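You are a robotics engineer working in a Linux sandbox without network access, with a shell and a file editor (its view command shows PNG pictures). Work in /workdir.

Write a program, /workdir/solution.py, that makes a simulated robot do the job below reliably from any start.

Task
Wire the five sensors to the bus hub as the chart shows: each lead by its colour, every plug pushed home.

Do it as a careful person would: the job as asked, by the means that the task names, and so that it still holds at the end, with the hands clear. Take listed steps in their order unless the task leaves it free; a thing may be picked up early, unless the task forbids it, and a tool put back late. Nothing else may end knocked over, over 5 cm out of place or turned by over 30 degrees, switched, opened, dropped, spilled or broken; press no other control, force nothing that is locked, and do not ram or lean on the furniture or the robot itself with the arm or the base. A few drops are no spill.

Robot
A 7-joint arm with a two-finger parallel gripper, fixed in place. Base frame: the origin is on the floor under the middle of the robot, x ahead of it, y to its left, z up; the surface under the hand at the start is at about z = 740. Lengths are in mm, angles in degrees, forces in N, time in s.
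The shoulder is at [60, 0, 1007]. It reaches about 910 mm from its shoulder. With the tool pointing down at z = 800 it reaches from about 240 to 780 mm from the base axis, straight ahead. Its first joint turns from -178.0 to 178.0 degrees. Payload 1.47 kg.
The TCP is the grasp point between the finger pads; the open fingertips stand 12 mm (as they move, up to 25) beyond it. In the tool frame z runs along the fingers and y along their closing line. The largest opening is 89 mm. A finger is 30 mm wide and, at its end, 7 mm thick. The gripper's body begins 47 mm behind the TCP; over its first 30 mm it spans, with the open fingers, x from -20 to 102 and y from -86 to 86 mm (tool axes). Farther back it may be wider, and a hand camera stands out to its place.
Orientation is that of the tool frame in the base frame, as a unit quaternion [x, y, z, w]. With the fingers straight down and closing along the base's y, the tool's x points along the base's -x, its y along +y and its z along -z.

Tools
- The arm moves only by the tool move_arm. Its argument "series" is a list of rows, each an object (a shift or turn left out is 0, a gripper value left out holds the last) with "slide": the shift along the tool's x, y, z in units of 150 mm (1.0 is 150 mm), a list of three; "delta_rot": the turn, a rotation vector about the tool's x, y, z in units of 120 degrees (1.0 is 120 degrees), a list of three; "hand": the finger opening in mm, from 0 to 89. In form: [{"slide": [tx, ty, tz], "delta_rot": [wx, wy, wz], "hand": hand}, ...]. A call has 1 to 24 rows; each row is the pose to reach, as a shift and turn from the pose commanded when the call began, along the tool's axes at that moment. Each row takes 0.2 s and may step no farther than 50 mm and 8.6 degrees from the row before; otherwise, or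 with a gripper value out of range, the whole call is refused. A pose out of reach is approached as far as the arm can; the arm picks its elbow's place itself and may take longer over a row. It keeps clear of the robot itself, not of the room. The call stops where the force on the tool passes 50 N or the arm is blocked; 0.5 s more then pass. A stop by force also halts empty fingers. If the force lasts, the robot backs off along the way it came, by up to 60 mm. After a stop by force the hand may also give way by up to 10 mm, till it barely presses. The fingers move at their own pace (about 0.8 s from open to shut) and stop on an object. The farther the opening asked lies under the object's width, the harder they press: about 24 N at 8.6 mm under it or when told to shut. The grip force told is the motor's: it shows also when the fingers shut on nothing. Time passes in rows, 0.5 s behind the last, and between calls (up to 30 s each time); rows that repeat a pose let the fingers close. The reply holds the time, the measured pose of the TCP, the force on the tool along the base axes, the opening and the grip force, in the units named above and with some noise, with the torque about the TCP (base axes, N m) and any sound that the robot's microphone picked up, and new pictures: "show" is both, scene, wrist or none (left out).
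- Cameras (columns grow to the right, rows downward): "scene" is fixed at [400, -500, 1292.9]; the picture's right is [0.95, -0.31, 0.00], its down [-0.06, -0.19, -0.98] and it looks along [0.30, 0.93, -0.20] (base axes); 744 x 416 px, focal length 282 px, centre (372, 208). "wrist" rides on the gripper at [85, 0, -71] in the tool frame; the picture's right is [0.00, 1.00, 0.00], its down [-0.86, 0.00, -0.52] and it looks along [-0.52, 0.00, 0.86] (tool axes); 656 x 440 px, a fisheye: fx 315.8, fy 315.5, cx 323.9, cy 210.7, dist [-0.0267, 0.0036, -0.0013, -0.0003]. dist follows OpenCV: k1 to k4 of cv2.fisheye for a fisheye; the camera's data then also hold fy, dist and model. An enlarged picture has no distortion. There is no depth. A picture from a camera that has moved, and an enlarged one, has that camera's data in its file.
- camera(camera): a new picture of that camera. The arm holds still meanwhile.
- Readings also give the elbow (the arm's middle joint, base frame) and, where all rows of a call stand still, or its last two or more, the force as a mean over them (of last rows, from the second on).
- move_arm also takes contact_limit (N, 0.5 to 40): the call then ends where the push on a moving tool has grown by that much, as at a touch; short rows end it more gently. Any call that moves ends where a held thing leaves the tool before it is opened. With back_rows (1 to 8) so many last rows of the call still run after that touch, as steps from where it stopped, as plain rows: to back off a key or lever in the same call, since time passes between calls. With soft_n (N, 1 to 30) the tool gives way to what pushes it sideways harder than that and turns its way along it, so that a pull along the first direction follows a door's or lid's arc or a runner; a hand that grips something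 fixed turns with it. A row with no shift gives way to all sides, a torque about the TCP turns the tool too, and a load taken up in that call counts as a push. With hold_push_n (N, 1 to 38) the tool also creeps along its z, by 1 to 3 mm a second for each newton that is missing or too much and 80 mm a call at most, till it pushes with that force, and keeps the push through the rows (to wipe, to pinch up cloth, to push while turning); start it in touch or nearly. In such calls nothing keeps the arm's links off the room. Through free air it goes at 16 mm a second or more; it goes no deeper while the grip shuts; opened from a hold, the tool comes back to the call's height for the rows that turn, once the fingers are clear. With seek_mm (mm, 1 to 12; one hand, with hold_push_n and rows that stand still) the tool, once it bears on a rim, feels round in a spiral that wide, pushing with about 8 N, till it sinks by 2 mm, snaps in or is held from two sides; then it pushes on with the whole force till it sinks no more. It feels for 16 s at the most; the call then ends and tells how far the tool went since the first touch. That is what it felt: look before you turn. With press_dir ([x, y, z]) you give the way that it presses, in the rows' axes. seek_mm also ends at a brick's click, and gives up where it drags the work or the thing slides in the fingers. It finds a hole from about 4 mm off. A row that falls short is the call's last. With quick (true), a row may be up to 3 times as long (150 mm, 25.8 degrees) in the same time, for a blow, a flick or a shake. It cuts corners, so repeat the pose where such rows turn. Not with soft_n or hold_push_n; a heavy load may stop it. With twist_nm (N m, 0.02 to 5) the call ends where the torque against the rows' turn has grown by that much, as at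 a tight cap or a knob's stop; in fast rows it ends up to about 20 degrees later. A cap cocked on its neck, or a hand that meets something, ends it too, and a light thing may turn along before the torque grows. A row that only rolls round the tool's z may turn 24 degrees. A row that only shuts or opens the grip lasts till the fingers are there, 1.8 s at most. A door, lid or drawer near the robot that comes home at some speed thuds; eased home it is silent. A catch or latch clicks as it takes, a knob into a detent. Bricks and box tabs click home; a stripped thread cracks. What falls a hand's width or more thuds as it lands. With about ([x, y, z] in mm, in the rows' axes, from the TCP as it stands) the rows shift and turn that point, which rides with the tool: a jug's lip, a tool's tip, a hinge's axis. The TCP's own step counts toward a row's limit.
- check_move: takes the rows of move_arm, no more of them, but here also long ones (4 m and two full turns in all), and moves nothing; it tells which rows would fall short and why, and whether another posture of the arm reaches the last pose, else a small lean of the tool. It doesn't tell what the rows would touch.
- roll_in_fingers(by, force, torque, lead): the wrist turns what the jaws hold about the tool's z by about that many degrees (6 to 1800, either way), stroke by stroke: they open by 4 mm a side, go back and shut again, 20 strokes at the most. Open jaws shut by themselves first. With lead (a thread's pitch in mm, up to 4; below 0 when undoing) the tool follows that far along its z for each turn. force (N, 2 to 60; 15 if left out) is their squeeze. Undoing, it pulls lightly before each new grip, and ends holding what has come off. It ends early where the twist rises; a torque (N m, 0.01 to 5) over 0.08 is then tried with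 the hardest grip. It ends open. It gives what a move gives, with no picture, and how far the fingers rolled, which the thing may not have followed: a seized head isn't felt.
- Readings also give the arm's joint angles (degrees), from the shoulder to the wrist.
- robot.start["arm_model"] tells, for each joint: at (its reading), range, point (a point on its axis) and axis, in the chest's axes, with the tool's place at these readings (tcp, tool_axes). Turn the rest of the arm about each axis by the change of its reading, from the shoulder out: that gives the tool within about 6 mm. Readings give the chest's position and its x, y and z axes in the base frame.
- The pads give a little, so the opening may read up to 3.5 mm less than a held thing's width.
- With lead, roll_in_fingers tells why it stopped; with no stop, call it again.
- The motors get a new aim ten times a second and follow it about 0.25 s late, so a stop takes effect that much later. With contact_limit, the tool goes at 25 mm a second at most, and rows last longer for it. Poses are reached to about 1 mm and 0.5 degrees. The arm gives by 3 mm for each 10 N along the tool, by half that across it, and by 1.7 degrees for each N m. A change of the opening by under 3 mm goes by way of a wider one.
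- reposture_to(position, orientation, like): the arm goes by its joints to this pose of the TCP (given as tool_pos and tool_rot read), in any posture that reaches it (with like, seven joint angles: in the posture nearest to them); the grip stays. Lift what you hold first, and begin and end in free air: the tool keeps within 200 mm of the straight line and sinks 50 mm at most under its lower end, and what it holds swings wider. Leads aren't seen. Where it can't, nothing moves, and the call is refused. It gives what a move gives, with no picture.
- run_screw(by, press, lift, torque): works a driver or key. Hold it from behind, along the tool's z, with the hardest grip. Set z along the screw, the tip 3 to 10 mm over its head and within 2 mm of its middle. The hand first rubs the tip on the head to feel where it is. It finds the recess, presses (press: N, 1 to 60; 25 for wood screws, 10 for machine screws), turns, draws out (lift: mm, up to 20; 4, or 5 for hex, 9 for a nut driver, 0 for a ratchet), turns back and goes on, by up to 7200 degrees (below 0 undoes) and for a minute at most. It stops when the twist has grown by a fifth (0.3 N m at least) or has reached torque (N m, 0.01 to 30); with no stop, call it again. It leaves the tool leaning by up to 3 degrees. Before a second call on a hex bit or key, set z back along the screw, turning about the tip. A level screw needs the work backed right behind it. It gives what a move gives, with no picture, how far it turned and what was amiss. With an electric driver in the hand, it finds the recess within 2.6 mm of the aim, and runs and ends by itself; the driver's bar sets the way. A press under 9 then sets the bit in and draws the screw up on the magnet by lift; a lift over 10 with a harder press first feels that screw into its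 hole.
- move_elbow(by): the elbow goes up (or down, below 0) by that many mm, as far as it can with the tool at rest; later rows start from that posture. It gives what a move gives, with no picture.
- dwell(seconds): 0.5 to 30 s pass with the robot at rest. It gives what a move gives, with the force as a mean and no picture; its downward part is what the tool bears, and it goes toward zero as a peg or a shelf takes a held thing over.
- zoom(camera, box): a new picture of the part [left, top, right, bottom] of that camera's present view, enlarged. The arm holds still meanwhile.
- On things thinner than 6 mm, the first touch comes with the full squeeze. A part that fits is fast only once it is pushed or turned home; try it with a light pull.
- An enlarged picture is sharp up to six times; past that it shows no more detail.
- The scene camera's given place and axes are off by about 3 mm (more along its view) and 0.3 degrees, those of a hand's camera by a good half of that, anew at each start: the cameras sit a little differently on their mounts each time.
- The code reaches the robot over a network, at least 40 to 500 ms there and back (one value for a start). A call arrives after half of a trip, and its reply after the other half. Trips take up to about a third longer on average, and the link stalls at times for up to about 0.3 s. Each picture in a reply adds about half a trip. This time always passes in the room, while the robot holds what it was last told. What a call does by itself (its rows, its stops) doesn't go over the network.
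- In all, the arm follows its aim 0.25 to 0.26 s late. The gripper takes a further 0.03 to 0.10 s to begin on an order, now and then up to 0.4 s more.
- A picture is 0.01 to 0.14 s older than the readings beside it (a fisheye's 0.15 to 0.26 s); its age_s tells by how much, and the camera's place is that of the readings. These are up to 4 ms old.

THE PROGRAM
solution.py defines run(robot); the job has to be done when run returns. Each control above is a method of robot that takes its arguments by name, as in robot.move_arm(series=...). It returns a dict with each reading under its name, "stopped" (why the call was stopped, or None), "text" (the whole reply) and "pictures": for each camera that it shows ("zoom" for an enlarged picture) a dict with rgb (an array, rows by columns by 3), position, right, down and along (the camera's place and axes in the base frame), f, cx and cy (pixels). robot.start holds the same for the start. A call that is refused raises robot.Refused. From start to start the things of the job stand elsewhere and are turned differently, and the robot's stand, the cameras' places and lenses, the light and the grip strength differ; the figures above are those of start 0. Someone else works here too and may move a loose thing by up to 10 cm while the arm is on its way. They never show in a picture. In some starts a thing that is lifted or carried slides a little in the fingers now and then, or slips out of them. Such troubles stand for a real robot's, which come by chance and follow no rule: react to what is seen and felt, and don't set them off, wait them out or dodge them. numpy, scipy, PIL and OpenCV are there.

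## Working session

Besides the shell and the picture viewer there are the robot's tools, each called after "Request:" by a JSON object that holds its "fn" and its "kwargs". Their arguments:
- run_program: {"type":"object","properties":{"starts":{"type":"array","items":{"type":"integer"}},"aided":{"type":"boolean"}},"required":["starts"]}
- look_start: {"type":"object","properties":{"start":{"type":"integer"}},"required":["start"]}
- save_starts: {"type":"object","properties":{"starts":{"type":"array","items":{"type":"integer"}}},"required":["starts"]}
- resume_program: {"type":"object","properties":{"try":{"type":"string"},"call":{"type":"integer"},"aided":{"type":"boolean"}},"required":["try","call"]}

Start 0 reads:
t: 0.0
tool_pos: [230.4, 314.2, 1075.5]
tool_rot: [0.0, 1.0, 0.0, 0.0]
ft_force: [0.5, 0.1, -0.2]
ft_torque: [-0.01, 0.02, -0.01]
opening: 88.6
grasp_force: 0.2
joint angles: [61.9, -23.5, -0.3, 122.1, -0.1, 81.5, -118.4]
elbow: [28.7, -61.6, 1296.1]
chest position: [-0.1, 0.2, 1007.1]
chest axes: [[1.0, 0.0, 0.0], [0.0, 1.0, 0.0], [0.0, 0.0, 1.0]]
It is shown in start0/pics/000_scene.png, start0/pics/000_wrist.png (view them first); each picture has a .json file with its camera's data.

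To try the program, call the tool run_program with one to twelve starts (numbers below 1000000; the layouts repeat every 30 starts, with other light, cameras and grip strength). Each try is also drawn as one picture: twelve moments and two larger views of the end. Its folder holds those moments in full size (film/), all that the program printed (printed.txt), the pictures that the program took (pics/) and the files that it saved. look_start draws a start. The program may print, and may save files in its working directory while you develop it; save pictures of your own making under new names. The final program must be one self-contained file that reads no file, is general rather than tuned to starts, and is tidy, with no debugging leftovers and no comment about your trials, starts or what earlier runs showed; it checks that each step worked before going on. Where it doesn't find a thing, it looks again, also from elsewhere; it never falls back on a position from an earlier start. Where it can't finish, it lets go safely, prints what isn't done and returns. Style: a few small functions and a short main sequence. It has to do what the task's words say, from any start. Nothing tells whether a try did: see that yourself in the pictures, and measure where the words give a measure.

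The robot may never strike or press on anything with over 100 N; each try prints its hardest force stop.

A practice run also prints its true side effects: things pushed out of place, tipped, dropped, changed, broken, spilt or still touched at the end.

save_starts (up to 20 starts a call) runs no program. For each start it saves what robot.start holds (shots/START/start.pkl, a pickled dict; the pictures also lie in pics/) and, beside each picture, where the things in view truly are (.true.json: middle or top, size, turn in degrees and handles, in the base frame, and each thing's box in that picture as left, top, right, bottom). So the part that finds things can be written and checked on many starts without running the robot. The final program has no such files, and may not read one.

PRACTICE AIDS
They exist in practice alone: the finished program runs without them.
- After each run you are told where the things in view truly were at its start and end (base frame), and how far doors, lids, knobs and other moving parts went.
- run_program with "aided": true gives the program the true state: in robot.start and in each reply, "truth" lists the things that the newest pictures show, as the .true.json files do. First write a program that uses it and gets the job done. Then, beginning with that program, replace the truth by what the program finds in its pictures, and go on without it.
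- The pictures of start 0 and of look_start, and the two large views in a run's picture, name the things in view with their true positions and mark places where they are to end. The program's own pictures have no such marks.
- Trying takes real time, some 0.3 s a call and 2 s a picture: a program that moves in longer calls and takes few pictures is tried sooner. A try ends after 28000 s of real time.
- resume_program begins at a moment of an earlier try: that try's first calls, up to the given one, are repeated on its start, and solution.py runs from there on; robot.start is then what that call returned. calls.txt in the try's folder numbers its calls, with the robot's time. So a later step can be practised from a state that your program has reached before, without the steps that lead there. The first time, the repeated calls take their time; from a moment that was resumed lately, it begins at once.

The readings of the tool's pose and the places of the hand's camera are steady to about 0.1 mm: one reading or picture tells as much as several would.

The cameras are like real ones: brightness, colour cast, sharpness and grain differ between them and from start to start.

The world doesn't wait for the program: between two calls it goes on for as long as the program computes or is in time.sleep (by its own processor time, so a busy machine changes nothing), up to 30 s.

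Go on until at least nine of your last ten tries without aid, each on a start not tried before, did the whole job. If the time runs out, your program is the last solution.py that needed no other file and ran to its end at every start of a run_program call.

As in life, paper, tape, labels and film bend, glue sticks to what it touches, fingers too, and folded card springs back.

```bash
cd /workdir; ls -laR . | head -50; cat start0/pics/*.json; nproc; free -g
```

```text
.:
total 16
drwxr-xr-x  4 agent agent 4096 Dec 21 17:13 .
drwxr-xr-x 22 root  root  4096 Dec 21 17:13 ..
drwxr-xr-x  2 agent agent 4096 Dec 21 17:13 pics
drwxr-xr-x  3 agent agent 4096 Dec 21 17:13 start0

./pics:
total 8
drwxr-xr-x 2 agent agent 4096 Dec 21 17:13 .
drwxr-xr-x 4 agent agent 4096 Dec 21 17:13 ..

./start0:
total 12
drwxr-xr-x 3 agent agent 4096 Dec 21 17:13 .
drwxr-xr-x 4 agent agent 4096 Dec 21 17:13 ..
drwxr-xr-x 2 agent agent 4096 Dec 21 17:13 pics

./start0/pics:
total 792
drwxr-xr-x 2 agent agent   4096 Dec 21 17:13 .
drwxr-xr-x 3 agent agent   4096 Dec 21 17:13 ..
-rw-r--r-- 1 agent agent    193 Jan  1  1970 000_scene.json
-rw-r--r-- 1 agent agent 395584 Jan  1  1970 000_scene.png
-rw-r--r-- 1 agent agent    270 Jan  1  1970 000_wrist.json
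-rw-r--r-- 1 agent agent 394993 Jan  1  1970 000_wrist.png
{"position": [400.0, -500.0, 1292.9], "right": [0.9519, -0.3065, 0.0], "down": [-0.061, -0.1894, -0.98], "along": [0.3004, 0.9328, -0.1989], "f": 281.9, "cx": 372.0, "cy": 208.0, "age_s": 0.04}{"position": [145.7, 313.1, 1146.6], "right": [0.0001, 1.0, -0.0004], "down": [0.856, 0.0001, 0.5169], "along": [0.5169, -0.0005, -0.856], "f": 315.8, "cx": 323.9, "cy": 210.7, "fy": 315.5, "dist": [-0.0267, 0.0036, -0.0013, -0.0003], "model": "fisheye", "age_s": 0.243}2
               total        used        free      shared  buff/cache   available
Mem:               3           0           3           0           0           3
Swap:              0           0           0
```

View /workdir/start0/pics/000_scene.png

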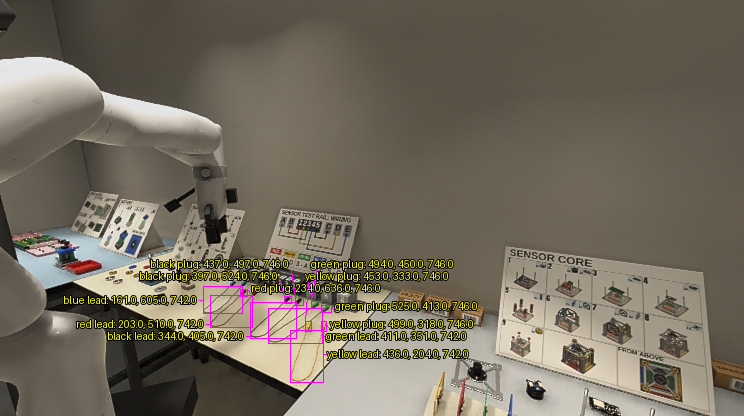

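View /workdir/start0/pics/000_wrist.png

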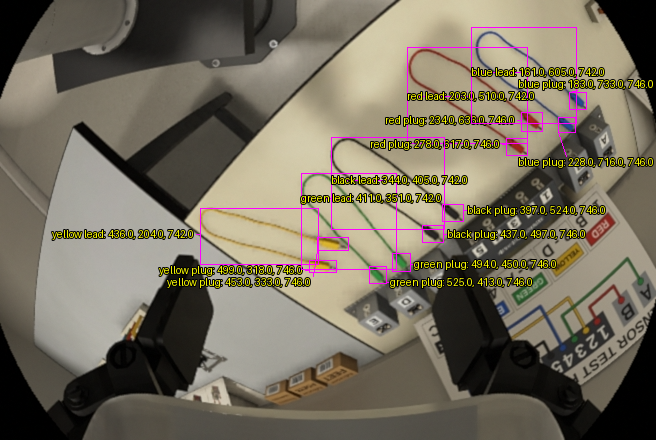

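Request:
{"fn": "save_starts", "kwargs": {"starts": [0,1,2,3,4,5,6,7,8,9,10,11,12,13,14,15,16,17,18,19]}}

```text
shots/0: start.pkl, pics/000_scene.true.json, pics/000_wrist.true.json
shots/1: start.pkl, pics/000_scene.true.json, pics/000_wrist.true.json
shots/2: start.pkl, pics/000_scene.true.json, pics/000_wrist.true.json
shots/3: start.pkl, pics/000_scene.true.json, pics/000_wrist.true.json
shots/4: start.pkl, pics/000_scene.true.json, pics/000_wrist.true.json
shots/5: start.pkl, pics/000_scene.true.json, pics/000_wrist.true.json
shots/6: start.pkl, pics/000_scene.true.json, pics/000_wrist.true.json
shots/7: start.pkl, pics/000_scene.true.json, pics/000_wrist.true.json
shots/8: start.pkl, pics/000_scene.true.json, pics/000_wrist.true.json
shots/9: start.pkl, pics/000_scene.true.json, pics/000_wrist.true.json
shots/10: start.pkl, pics/000_scene.true.json, pics/000_wrist.true.json
shots/11: start.pkl, pics/000_scene.true.json, pics/000_wrist.true.json
shots/12: start.pkl, pics/000_scene.true.json, pics/000_wrist.true.json
shots/13: start.pkl, pics/000_scene.true.json, pics/000_wrist.true.json
shots/14: start.pkl, pics/000_scene.true.json, pics/000_wrist.true.json
shots/15: start.pkl, pics/000_scene.true.json, pics/000_wrist.true.json
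shots/16: start.pkl, pics/000_scene.true.json, pics/000_wrist.true.json
shots/17: start.pkl, pics/000_scene.true.json, pics/000_wrist.true.json
shots/18: start.pkl, pics/000_scene.true.json, pics/000_wrist.true.json
shots/19: start.pkl, pics/000_scene.true.json, pics/000_wrist.true.json
```

Request:
{"fn": "look_start", "kwargs": {"start": 1}}

```text
t: 0.0
tool_pos: [214.7, 375.8, 1085.0]
tool_rot: [0.0, 1.0, 0.0, 0.0]
ft_force: [0.9, -0.2, 1.2]
ft_torque: [-0.02, -0.02, 0.02]
opening: 88.9
grasp_force: 0.0
joint angles: [68.3, -13.9, -0.6, 112.1, -0.1, 81.8, -112.2]
elbow: [55.1, -20.4, 1304.3]
chest position: [0.0, -0.0, 1007.1]
chest axes: [[1.0, 0.0, 0.0], [0.0, 1.0, 0.0], [0.0, 0.0, 1.0]]
pictures: runs/002_start1/pics/000_scene.png, runs/002_start1/pics/000_wrist.png
```

```bash
cd /workdir; ls -R shots/0; cat shots/0/pics/000_wrist.true.json; echo; cat shots/0/pics/000_scene.true.json; python3 -c "
import pickle
s=pickle.load(open('shots/0/start.pkl','rb'))
for k,v in s.items():
    if k!='pictures': print(k,repr(v))
for k,v in s['pictures'].items(): print(k,{a:(b if a!='rgb' else b.shape) for a,b in v.items()})
"; python3 -c "import cv2,scipy,sys,numpy;print(cv2.__version__,scipy.__version__,numpy.__version__,sys.version)"; pip list 2>/dev/null
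```

```text
shots/0:
pics
start.pkl

shots/0/pics:
000_scene.json
000_scene.png
000_scene.true.json
000_wrist.json
000_wrist.png
000_wrist.true.json
{"time_s": 0.0, "things": [{"name": "red lead", "centre": [203.0, 510.0, 742.0], "corners": [[154.0, 438.0, 742.0], [185.0, 426.0, 742.0], [266.0, 592.0, 746.0], [223.0, 612.0, 746.0]], "top_z": 746.0, "box": [407, 47, 527, 143]}, {"name": "red plug", "centre": [234.0, 636.0, 746.0], "size": [12.0, 12.0, 42.0], "yaw": -24.0, "tilt": 90, "foot_top_z": [740.0, 752.0], "box": [521, 112, 542, 131]}, {"name": "red plug", "centre": [278.0, 617.0, 746.0], "size": [12.0, 12.0, 42.0], "yaw": -24.0, "tilt": 90, "foot_top_z": [740.0, 752.0], "box": [506, 138, 527, 155]}, {"name": "yellow lead", "centre": [436.0, 204.0, 742.0], "corners": [[392.0, 130.0, 742.0], [424.0, 119.0, 742.0], [491.0, 292.0, 746.0], [445.0, 307.0, 746.0]], "top_z": 746.0, "box": [200, 208, 318, 264]}, {"name": "yellow plug", "centre": [453.0, 333.0, 746.0], "size": [12.0, 12.0, 42.0], "yaw": -18.0, "tilt": 90, "foot_top_z": [740.0, 752.0], "box": [317, 237, 348, 250]}, {"name": "yellow plug", "centre": [499.0, 318.0, 746.0], "size": [12.0, 12.0, 42.0], "yaw": -18.0, "tilt": 90, "foot_top_z": [740.0, 752.0], "box": [309, 260, 336, 272]}, {"name": "green lead", "centre": [411.0, 351.0, 742.0], "corners": [[354.0, 286.0, 742.0], [504.0, 396.0, 746.0], [474.0, 433.0, 746.0], [333.0, 312.0, 742.0]], "top_z": 746.0, "box": [301, 173, 396, 269]}, {"name": "green plug", "centre": [494.0, 450.0, 746.0], "size": [12.0, 12.0, 42.0], "yaw": -51.0, "tilt": 91, "foot_top_z": [740.0, 753.0], "box": [392, 253, 410, 271]}, {"name": "green plug", "centre": [525.0, 413.0, 746.0], "size": [12.0, 12.0, 42.0], "yaw": -51.0, "tilt": 90, "foot_top_z": [740.0, 752.0], "box": [369, 266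, 386, 283]}, {"name": "blue lead", "centre": [161.0, 605.0, 742.0], "corners": [[115.0, 533.0, 742.0], [149.0, 522.0, 742.0], [219.0, 691.0, 746.0], [174.0, 708.0, 746.0]], "top_z": 746.0, "box": [471, 27, 576, 123]}, {"name": "blue plug", "centre": [183.0, 733.0, 746.0], "size": [12.0, 12.0, 42.0], "yaw": -20.0, "tilt": 90, "foot_top_z": [740.0, 752.0], "box": [569, 92, 586, 109]}, {"name": "blue plug", "centre": [228.0, 716.0, 746.0], "size": [12.0, 12.0, 42.0], "yaw": -20.0, "tilt": 91, "foot_top_z": [740.0, 753.0], "box": [558, 117, 575, 132]}, {"name": "black lead", "centre": [344.0, 405.0, 742.0], "corners": [[280.0, 347.0, 742.0], [307.0, 327.0, 742.0], [421.0, 474.0, 746.0], [382.0, 502.0, 746.0]], "top_z": 746.0, "box": [331, 137, 444, 229]}, {"name": "black plug", "centre": [397.0, 524.0, 746.0], "size": [12.0, 12.0, 42.0], "yaw": -35.0, "tilt": 90, "foot_top_z": [740.0, 752.0], "box": [442, 204, 463, 221]}, {"name": "black plug", "centre": [437.0, 497.0, 746.0], "size": [12.0, 12.0, 42.0], "yaw": -35.0, "tilt": 90, "foot_top_z": [740.0, 752.0], "box": [422, 225, 443, 242]}]}
{"time_s": 0.0, "things": [{"name": "red lead", "centre": [203.0, 510.0, 742.0], "corners": [[154.0, 438.0, 742.0], [185.0, 426.0, 742.0], [266.0, 592.0, 746.0], [223.0, 612.0, 746.0]], "top_z": 746.0, "box": [210, 295, 252, 327]}, {"name": "red plug", "centre": [234.0, 636.0, 746.0], "size": [12.0, 12.0, 42.0], "yaw": -24.0, "tilt": 90, "foot_top_z": [740.0, 752.0], "box": [240, 289, 247, 296]}, {"name": "red plug", "centre": [278.0, 617.0, 746.0], "size": [12.0, 12.0, 42.0], "yaw": -24.0, "tilt": 90, "foot_top_z": [740.0, 752.0]}, {"name": "yellow lead", "centre": [436.0, 204.0, 742.0], "corners": [[392.0, 130.0, 742.0], [424.0, 119.0, 742.0], [491.0, 292.0, 746.0], [445.0, 307.0, 746.0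]], "top_z": 746.0, "box": [290, 330, 323, 382]}, {"name": "yellow plug", "centre": [453.0, 333.0, 746.0], "size": [12.0, 12.0, 42.0], "yaw": -18.0, "tilt": 90, "foot_top_z": [740.0, 752.0], "box": [305, 321, 311, 331]}, {"name": "yellow plug", "centre": [499.0, 318.0, 746.0], "size": [12.0, 12.0, 42.0], "yaw": -18.0, "tilt": 90, "foot_top_z": [740.0, 752.0], "box": [321, 321, 326, 331]}, {"name": "green lead", "centre": [411.0, 351.0, 742.0], "corners": [[354.0, 286.0, 742.0], [504.0, 396.0, 746.0], [474.0, 433.0, 746.0], [333.0, 312.0, 742.0]], "top_z": 746.0, "box": [268, 308, 322, 343]}, {"name": "green plug", "centre": [494.0, 450.0, 746.0], "size": [12.0, 12.0, 42.0], "yaw": -51.0, "tilt": 91, "foot_top_z": [740.0, 753.0], "box": [311, 301, 321, 308]}, {"name": "green plug", "centre": [525.0, 413.0, 746.0], "size": [12.0, 12.0, 42.0], "yaw": -51.0, "tilt": 90, "foot_top_z": [740.0, 752.0], "box": [321, 305, 331, 312]}, {"name": "blue lead", "centre": [161.0, 605.0, 742.0], "corners": [[115.0, 533.0, 742.0], [149.0, 522.0, 742.0], [219.0, 691.0, 746.0], [174.0, 708.0, 746.0]], "top_z": 746.0, "box": [203, 286, 242, 313]}, {"name": "blue plug", "centre": [183.0, 733.0, 746.0], "size": [12.0, 12.0, 42.0], "yaw": -20.0, "tilt": 90, "foot_top_z": [740.0, 752.0]}, {"name": "blue plug", "centre": [228.0, 716.0, 746.0], "size": [12.0, 12.0, 42.0], "yaw": -20.0, "tilt": 91, "foot_top_z": [740.0, 753.0]}, {"name": "black lead", "centre": [344.0, 405.0, 742.0], "corners": [[280.0, 347.0, 742.0], [307.0, 327.0, 742.0], [421.0, 474.0, 746.0], [382.0, 502.0, 746.0]], "top_z": 746.0, "box": [250, 302, 296, 338]}, {"name": "black plug", "centre": [397.0, 524.0, 746.0], "size": [12.0, 12.0, 42.0], "yaw": -35.0, "tilt": 90, "foot_top_z": [740.0, 752.0], "box": [284, 296, 291, 303]},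 {"name": "black plug", "centre": [437.0, 497.0, 746.0], "size": [12.0, 12.0, 42.0], "yaw": -35.0, "tilt": 90, "foot_top_z": [740.0, 752.0], "box": [295, 297, 303, 305]}]}stopped None
text 't: 0.0\ntool_pos: [230.4, 314.2, 1075.5]\ntool_rot: [0.0, 1.0, 0.0, 0.0]\nft_force: [0.5, 0.1, -0.2]\nft_torque: [-0.01, 0.02, -0.01]\nopening: 88.6\ngrasp_force: 0.2\njoint angles: [61.9, -23.5, -0.3, 122.1, -0.1, 81.5, -118.4]\nelbow: [28.7, -61.6, 1296.1]\nchest position: [-0.1, 0.2, 1007.1]\nchest axes: [[1.0, 0.0, 0.0], [0.0, 1.0, 0.0], [0.0, 0.0, 1.0]]'
t 0.0
tool_pos [230.4, 314.2, 1075.5]
tool_rot [0.0, 1.0, 0.0, 0.0]
ft_force [0.5, 0.1, -0.2]
ft_torque [-0.01, 0.02, -0.01]
opening 88.6
grasp_force 0.2
joint angles [61.9, -23.5, -0.3, 122.1, -0.1, 81.5, -118.4]
elbow [28.7, -61.6, 1296.1]
chest position [-0.1, 0.2, 1007.1]
chest axes [[1.0, 0.0, 0.0], [0.0, 1.0, 0.0], [0.0, 0.0, 1.0]]
arm_model {'at': [61.85, -23.53, -0.27, 122.07, -0.11, 81.45, -118.38], 'range': [[-175.0, 175.0], [-116.0, 118.0], [-175.0, 175.0], [-3.0, 181.0], [-175.0, 175.0], [-95.0, 178.0], [-175.0, 175.0]], 'point': [[60.0, 0.0, 0.0], [60.0, 0.0, 0.0], [4.8, -103.1, 268.6], [27.8, -60.8, 289.6], [194.3, 247.3, 315.3], [194.3, 247.3, 315.3], [230.5, 314.1, 218.3]], 'axis': [[0.0, 0.0, 1.0], [-0.8817, 0.4717, 0.0], [-0.1883, -0.3519, 0.9169], [-0.8797, 0.4755, 0.0019], [0.47, 0.8701, -0.1487], [-0.8798, 0.4753, -0.0001], [0.0, -0.0001, -1.0]], 'slides': [False, False, False, False, False, False, False], 'tcp': [230.5, 314.1, 68.5], 'tool_axes': [[-1.0, 0.0, 0.0], [0.0, 1.0, -0.0001], [0.0, -0.0001, -1.0]]}
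scene {'position': array([ 400. , -500. , 1292.9]), 'right': array([ 0.9519, -0.3065,  0.    ]), 'down': array([-0.061 , -0.1894, -0.98  ]), 'along': array([ 0.3004,  0.9328, -0.1989]), 'f': 281.9, 'cx': 372.0, 'cy': 208.0, 'age_s': 0.04, 'rgb': (416, 744, 3)}
wrist {'position': array([ 145.7,  313.1, 1146.6]), 'right': array([ 1.e-04,  1.e+00, -4.e-04]), 'down': array([8.560e-01, 1.000e-04, 5.169e-01]), 'along': array([ 5.169e-01, -5.000e-04, -8.560e-01]), 'f': 315.8, 'cx': 323.9, 'cy': 210.7, 'fy': 315.5, 'dist': array([-0.0267,  0.0036, -0.0013, -0.0003]), 'model': 'fisheye', 'age_s': 0.243, 'rgb': (440, 656, 3)}
4.12.0 1.16.1 2.3.5 3.13.15 (main, Aug  5 2026, 12:25:43) [GCC 15.3.0]
```

View /workdir/shots/0/pics/000_wrist.png

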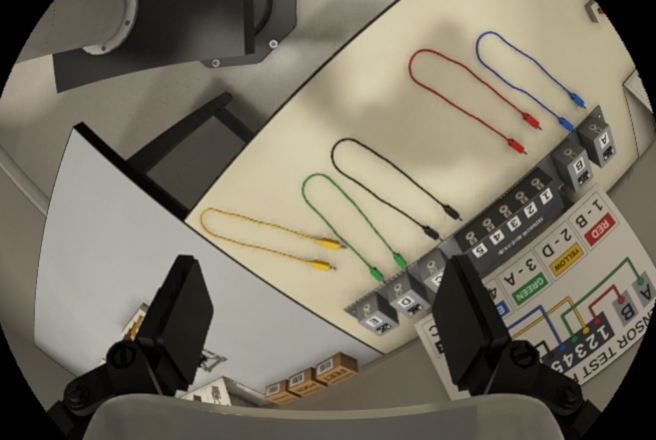

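View /workdir/runs/002_start1/pics/000_scene.png

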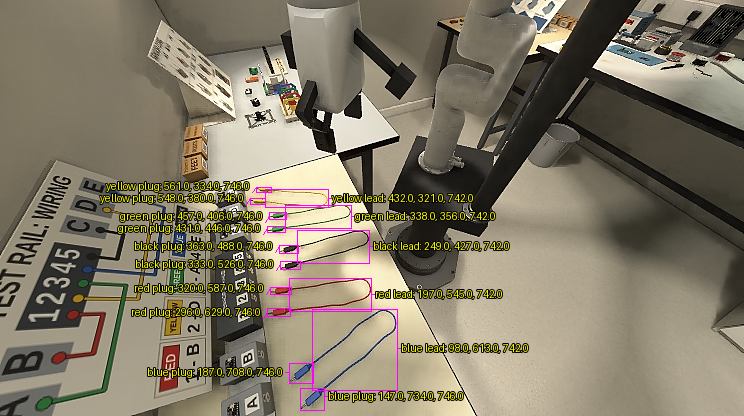

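```bash
cd /workdir; mkdir -p v; cat > mont.py <<'E'
import sys,cv2,numpy as np
def mont(ims,cols,out,scale=1.0):
    ims=[cv2.imread(i) if isinstance(i,str) else i for i in ims]
    ims=[cv2.resize(i,None,fx=scale,fy=scale,interpolation=cv2.INTER_AREA if scale<1 else cv2.INTER_CUBIC) for i in ims]
    h=max(i.shape[0] for i in ims);w=max(i.shape[1] for i in ims)
    rows=(len(ims)+cols-1)//cols
    M=np.zeros((rows*h,cols*w,3),np.uint8)
    for k,i in enumerate(ims):
        M[k//cols*h:k//cols*h+i.shape[0],k%cols*w:k%cols*w+i.shape[1]]=i
    cv2.imwrite(out,M)
if __name__=='__main__':
    mont(sys.argv[4:],int(sys.argv[1]),sys.argv[3],float(sys.argv[2]))
E
python3 mont.py 3 1 v/w.png shots/{1..9}/pics/000_wrist.png; python3 mont.py 3 0.85 v/s.png shots/{1..12}/pics/000_scene.png
python3 -c "
import pickle
for i in range(20):
  s=pickle.load(open(f'shots/{i}/start.pkl','rb'))
  p=s['pictures']
  print(i,s['tool_pos'],s['tool_rot'],s['chest position'],p['scene']['position'],p['scene']['f'],p['scene']['rgb'].shape,p['wrist']['position']-s['tool_pos'],p['wrist']['along'],p['wrist']['f'],p['wrist']['rgb'].shape,p['wrist'].get('model'))
"
```

```text
0 [230.4, 314.2, 1075.5] [0.0, 1.0, 0.0, 0.0] [-0.1, 0.2, 1007.1] [ 400.  -500.  1292.9] 281.9 (416, 744, 3) [-84.7  -1.1  71.1] [ 5.169e-01 -5.000e-04 -8.560e-01] 315.8 (440, 656, 3) fisheye
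1 [214.7, 375.8, 1085.0] [0.0, 1.0, 0.0, 0.0] [0.0, -0.0, 1007.1] [  50.   650.  1292.9] 223.1 (416, 744, 3) [-84.9   1.3  70.9] [ 5.166e-01 -3.000e-04 -8.563e-01] 315.8 (440, 656, 3) fisheye
2 [200.0, 330.1, 1097.8] [0.0, 1.0, 0.0, 0.0] [-0.0, -0.0, 1007.0] [ 400.  -650.  1292.9] 301.4 (416, 744, 3) [-86.1   0.   70.8] [ 5.158e-01 -8.000e-04 -8.567e-01] 315.8 (440, 656, 3) fisheye
3 [499.9, 80.9, 1017.8] [0.0, 1.0, -0.001, 0.0] [-0.1, -0.0, 1007.1] [  50.  -650.  1452.9] 344.3 (416, 744, 3) [-84.9   1.2  70.8] [ 5.179e-01 -4.000e-04 -8.555e-01] 315.8 (440, 656, 3) fisheye
4 [285.7, 318.8, 1047.7] [0.0, 1.0, 0.0, 0.0] [-0.0, 0.1, 1007.1] [ 220.  -500.  1452.9] 334.4 (416, 744, 3) [-84.    0.3  71.1] [ 5.156e-01 -2.000e-04 -8.568e-01] 315.8 (440, 656, 3) fisheye
5 [346.2, 134.4, 1037.2] [0.0, 1.0, 0.0, 0.0] [-0.1, -0.0, 1007.0] [  50.   500.  1452.9] 317.2 (416, 744, 3) [-85.    1.1  70.8] [ 5.166e-01 -3.000e-04 -8.562e-01] 315.8 (440, 656, 3) fisheye
6 [148.0, 361.3, 1003.1] [0.0, 1.0, 0.0, 0.0] [-0.1, -0.1, 1006.9] [ 400.  -650.  1292.9] 267.7 (416, 744, 3) [-86.1  -0.9  70.9] [ 0.5169  0.002  -0.856 ] 315.8 (440, 656, 3) fisheye
7 [426.0, 280.8, 1026.9] [0.0, 1.0, 0.0, 0.0] [-0.1, 0.1, 1007.1] [ 220.  -500.  1292.9] 238.6 (416, 744, 3) [-84.6   1.1  70.8] [ 5.171e-01  8.000e-04 -8.559e-01] 315.8 (440, 656, 3) fisheye
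8 [391.4, -16.3, 1094.5] [0.0, 1.0, 0.0, 0.0] [0.0, 0.0, 1006.9] [  50.  -650.  1292.9] 294.8 (416, 744, 3) [-85.3  -1.   70.9] [ 0.5173 -0.0011 -0.8558] 315.8 (440, 656, 3) fisheye
9 [126.4, 348.0, 1007.3] [0.0, 1.0, 0.0, 0.0] [-0.1, -0.2, 1007.0] [ 400.  -650.  1452.9] 263.6 (416, 744, 3) [-84.2  -0.7  70.9] [ 0.5182 -0.0017 -0.8553] 315.8 (440, 656, 3) fisheye
10 [52.3, 441.2, 1050.4] [0.0, 1.0, 0.0, 0.0] [0.1, -0.0, 1006.8] [ 400.  -650.  1292.9] 255.6 (416, 744, 3) [-83.9   0.7  70.8] [ 0.5161 -0.0021 -0.8565] 315.8 (440, 656, 3) fisheye
11 [54.4, 502.4, 1097.5] [0.0, 1.0, 0.0, 0.0] [-0.1, 0.2, 1007.0] [ 400.  -650.  1292.9] 237.6 (416, 744, 3) [-84.   -0.7  70.8] [ 0.5175  0.     -0.8557] 315.8 (440, 656, 3) fisheye
12 [71.6, 386.1, 1107.1] [0.0, 1.0, 0.0, 0.0] [0.1, -0.1, 1007.0] [ 400.  -500.  1452.9] 324.9 (416, 744, 3) [-86.   -0.5  70.7] [ 5.169e-01 -2.000e-04 -8.560e-01] 315.8 (440, 656, 3) fisheye
13 [51.3, 354.7, 1037.7] [0.0, 1.0, 0.0, 0.0] [-0.0, -0.0, 1007.0] [ 400.   650.  1292.9] 296.3 (416, 744, 3) [-85.2  -1.3  70.8] [ 5.165e-01  3.000e-04 -8.563e-01] 315.8 (440, 656, 3) fisheye
14 [367.7, 371.6, 1091.2] [0.0, 1.0, 0.0, 0.0] [0.1, -0.0, 1006.9] [ 400.  -500.  1292.9] 228.2 (416, 744, 3) [-86.3   1.1  70.7] [ 0.516   0.0012 -0.8567] 315.8 (440, 656, 3) fisheye
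15 [403.8, 225.9, 1042.5] [0.0, 1.0, 0.0, 0.0] [-0.1, -0.0, 1006.9] [ 220.   650.  1452.9] 223.6 (416, 744, 3) [-84.8  -1.1  70.9] [ 0.5176 -0.0014 -0.8556] 315.8 (440, 656, 3) fisheye
16 [246.9, 305.5, 1062.6] [0.0, 1.0, 0.0, 0.0] [0.1, 0.0, 1007.0] [ 220.   650.  1452.9] 223.1 (416, 744, 3) [-86.1  -0.6  70.6] [ 5.166e-01 -2.000e-04 -8.563e-01] 315.8 (440, 656, 3) fisheye
17 [378.4, 266.5, 1089.5] [0.0, 1.0, 0.0, 0.0] [0.0, 0.1, 1007.1] [ 220.   650.  1452.9] 284.3 (416, 744, 3) [-85.1   1.2  70.6] [ 5.173e-01  3.000e-04 -8.558e-01] 315.8 (440, 656, 3) fisheye
18 [375.2, 379.8, 1077.8] [0.0, 1.0, 0.0, 0.0] [0.0, -0.0, 1007.0] [  50.   650.  1292.9] 223.1 (416, 744, 3) [-85.4   1.3  70.7] [ 5.163e-01  6.000e-04 -8.564e-01] 315.8 (440, 656, 3) fisheye
19 [15.8, 479.2, 1044.5] [0.0, 1.0, 0.0, 0.0] [-0.1, 0.0, 1007.2] [ 400.  -500.  1292.9] 333.2 (416, 744, 3) [-83.9  -0.1  70.6] [ 0.5172 -0.0012 -0.8559] 315.8 (440, 656, 3) fisheye
```

View /workdir/v/w.png

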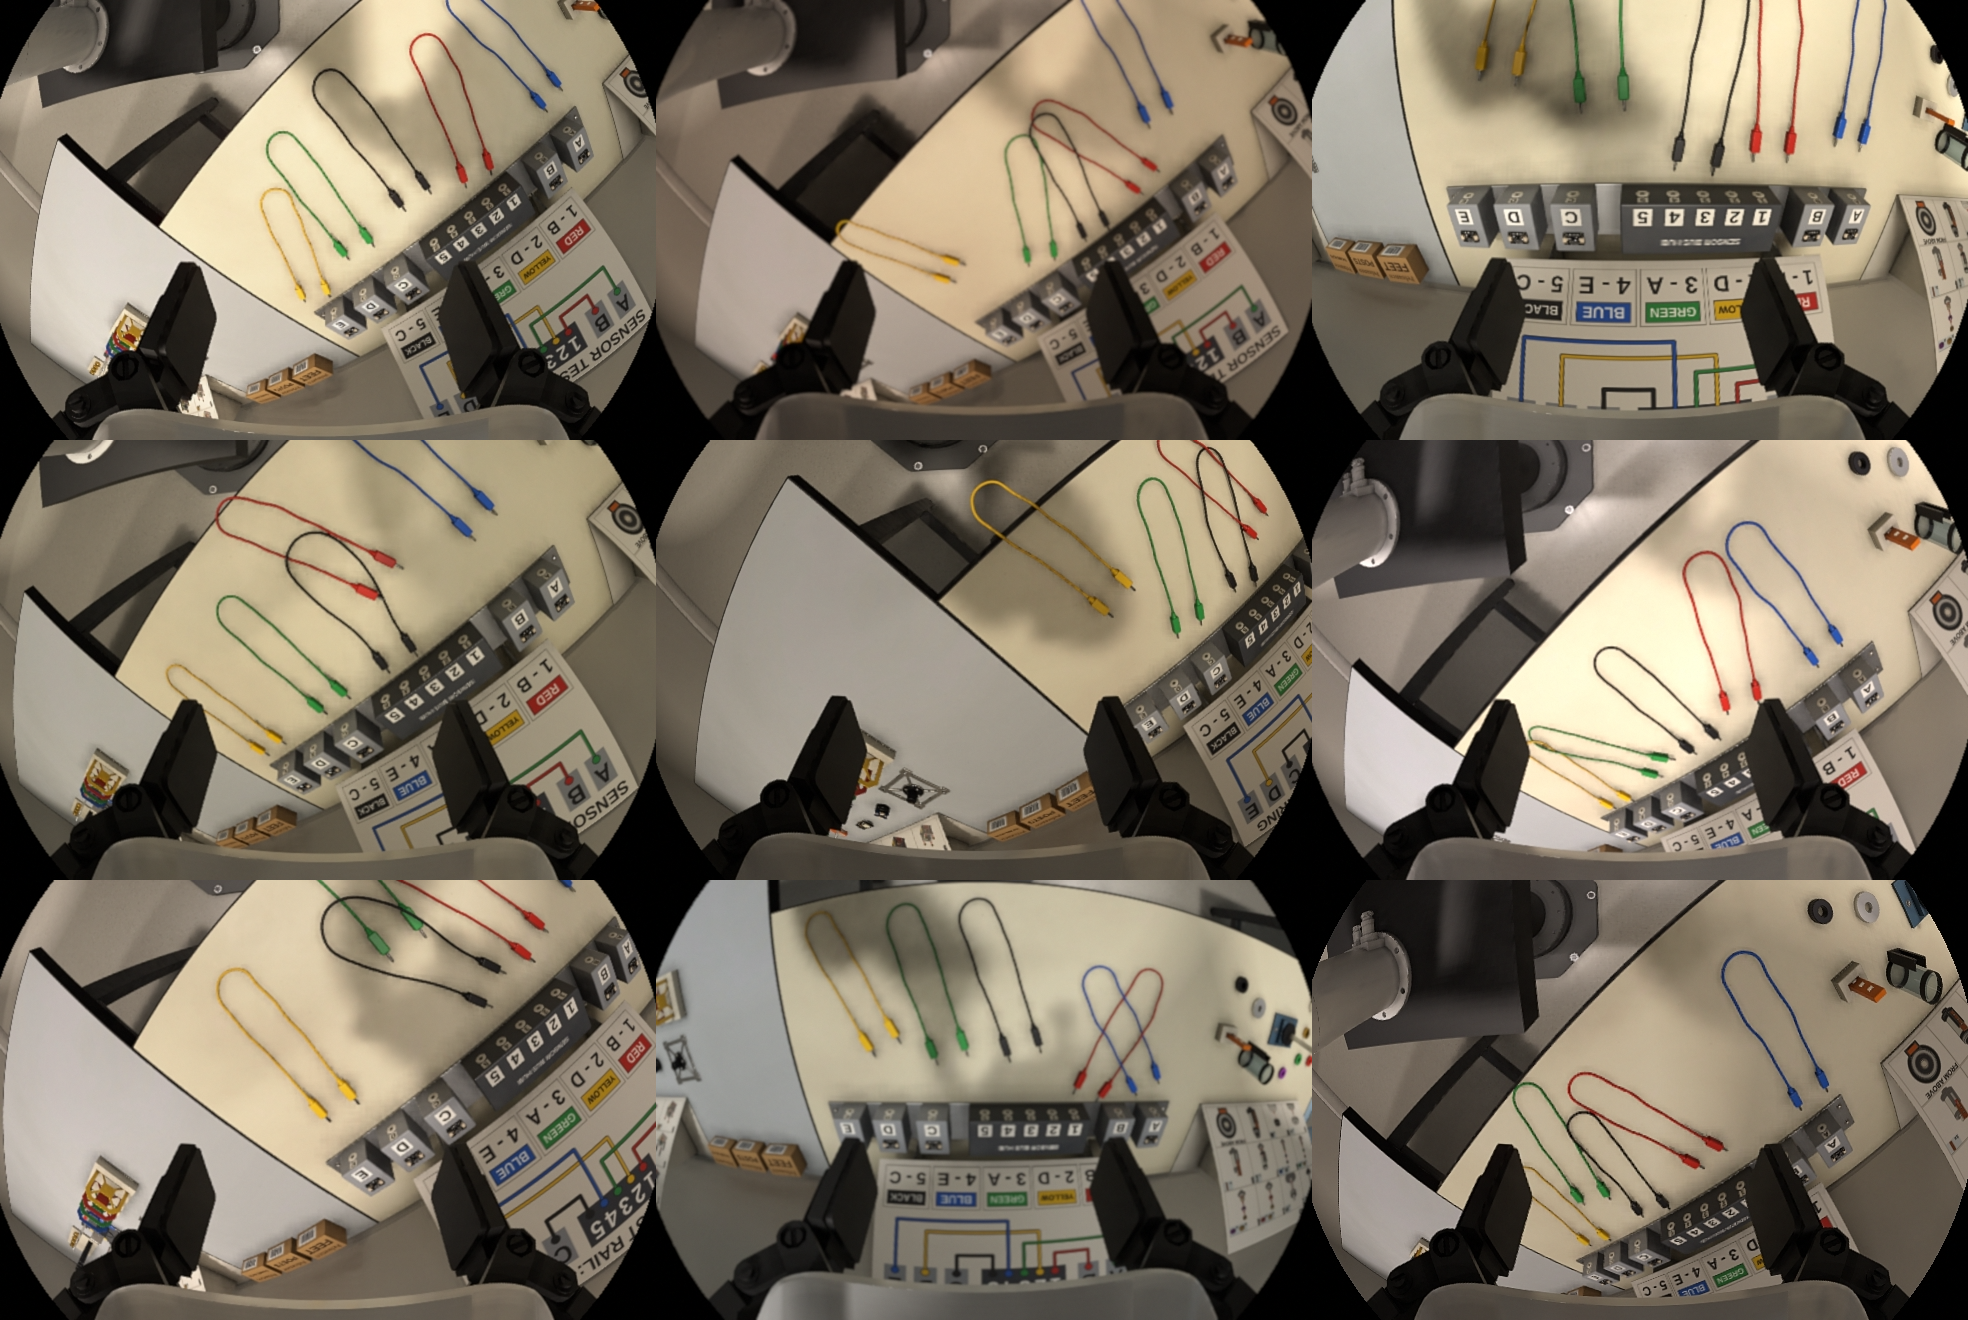

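View /workdir/v/s.png

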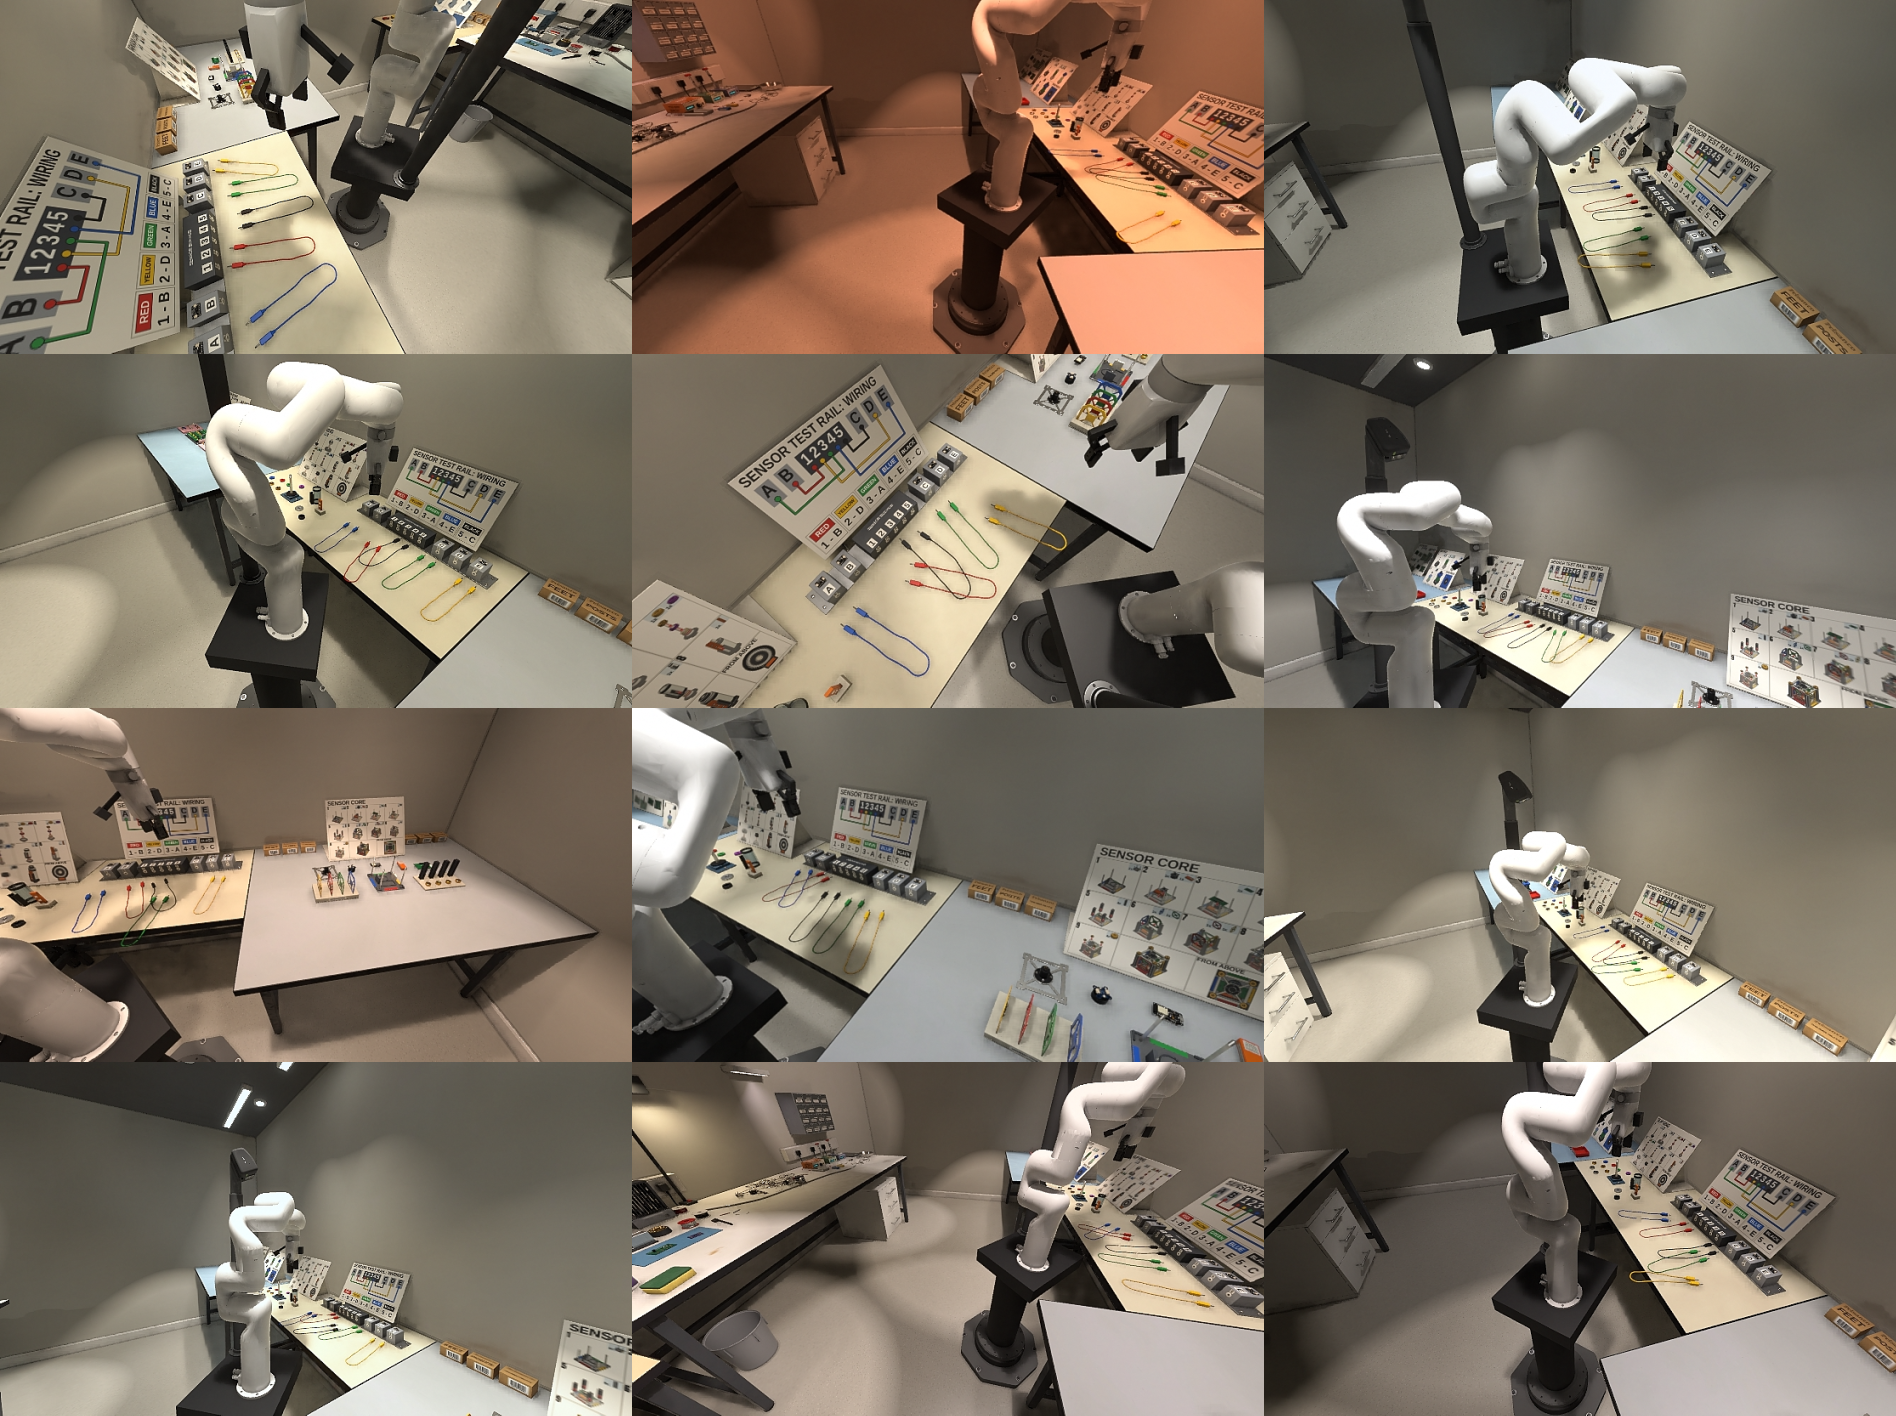

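Request:
{"fn": "save_starts", "kwargs": {"starts": [20,21,22,23,24,25,26,27,28,29]}}

```text
shots/20: start.pkl, pics/000_scene.true.json, pics/000_wrist.true.json
shots/21: start.pkl, pics/000_scene.true.json, pics/000_wrist.true.json
shots/22: start.pkl, pics/000_scene.true.json, pics/000_wrist.true.json
shots/23: start.pkl, pics/000_scene.true.json, pics/000_wrist.true.json
shots/24: start.pkl, pics/000_scene.true.json, pics/000_wrist.true.json
shots/25: start.pkl, pics/000_scene.true.json, pics/000_wrist.true.json
shots/26: start.pkl, pics/000_scene.true.json, pics/000_wrist.true.json
shots/27: start.pkl, pics/000_scene.true.json, pics/000_wrist.true.json
shots/28: start.pkl, pics/000_scene.true.json, pics/000_wrist.true.json
shots/29: start.pkl, pics/000_scene.true.json, pics/000_wrist.true.json
```

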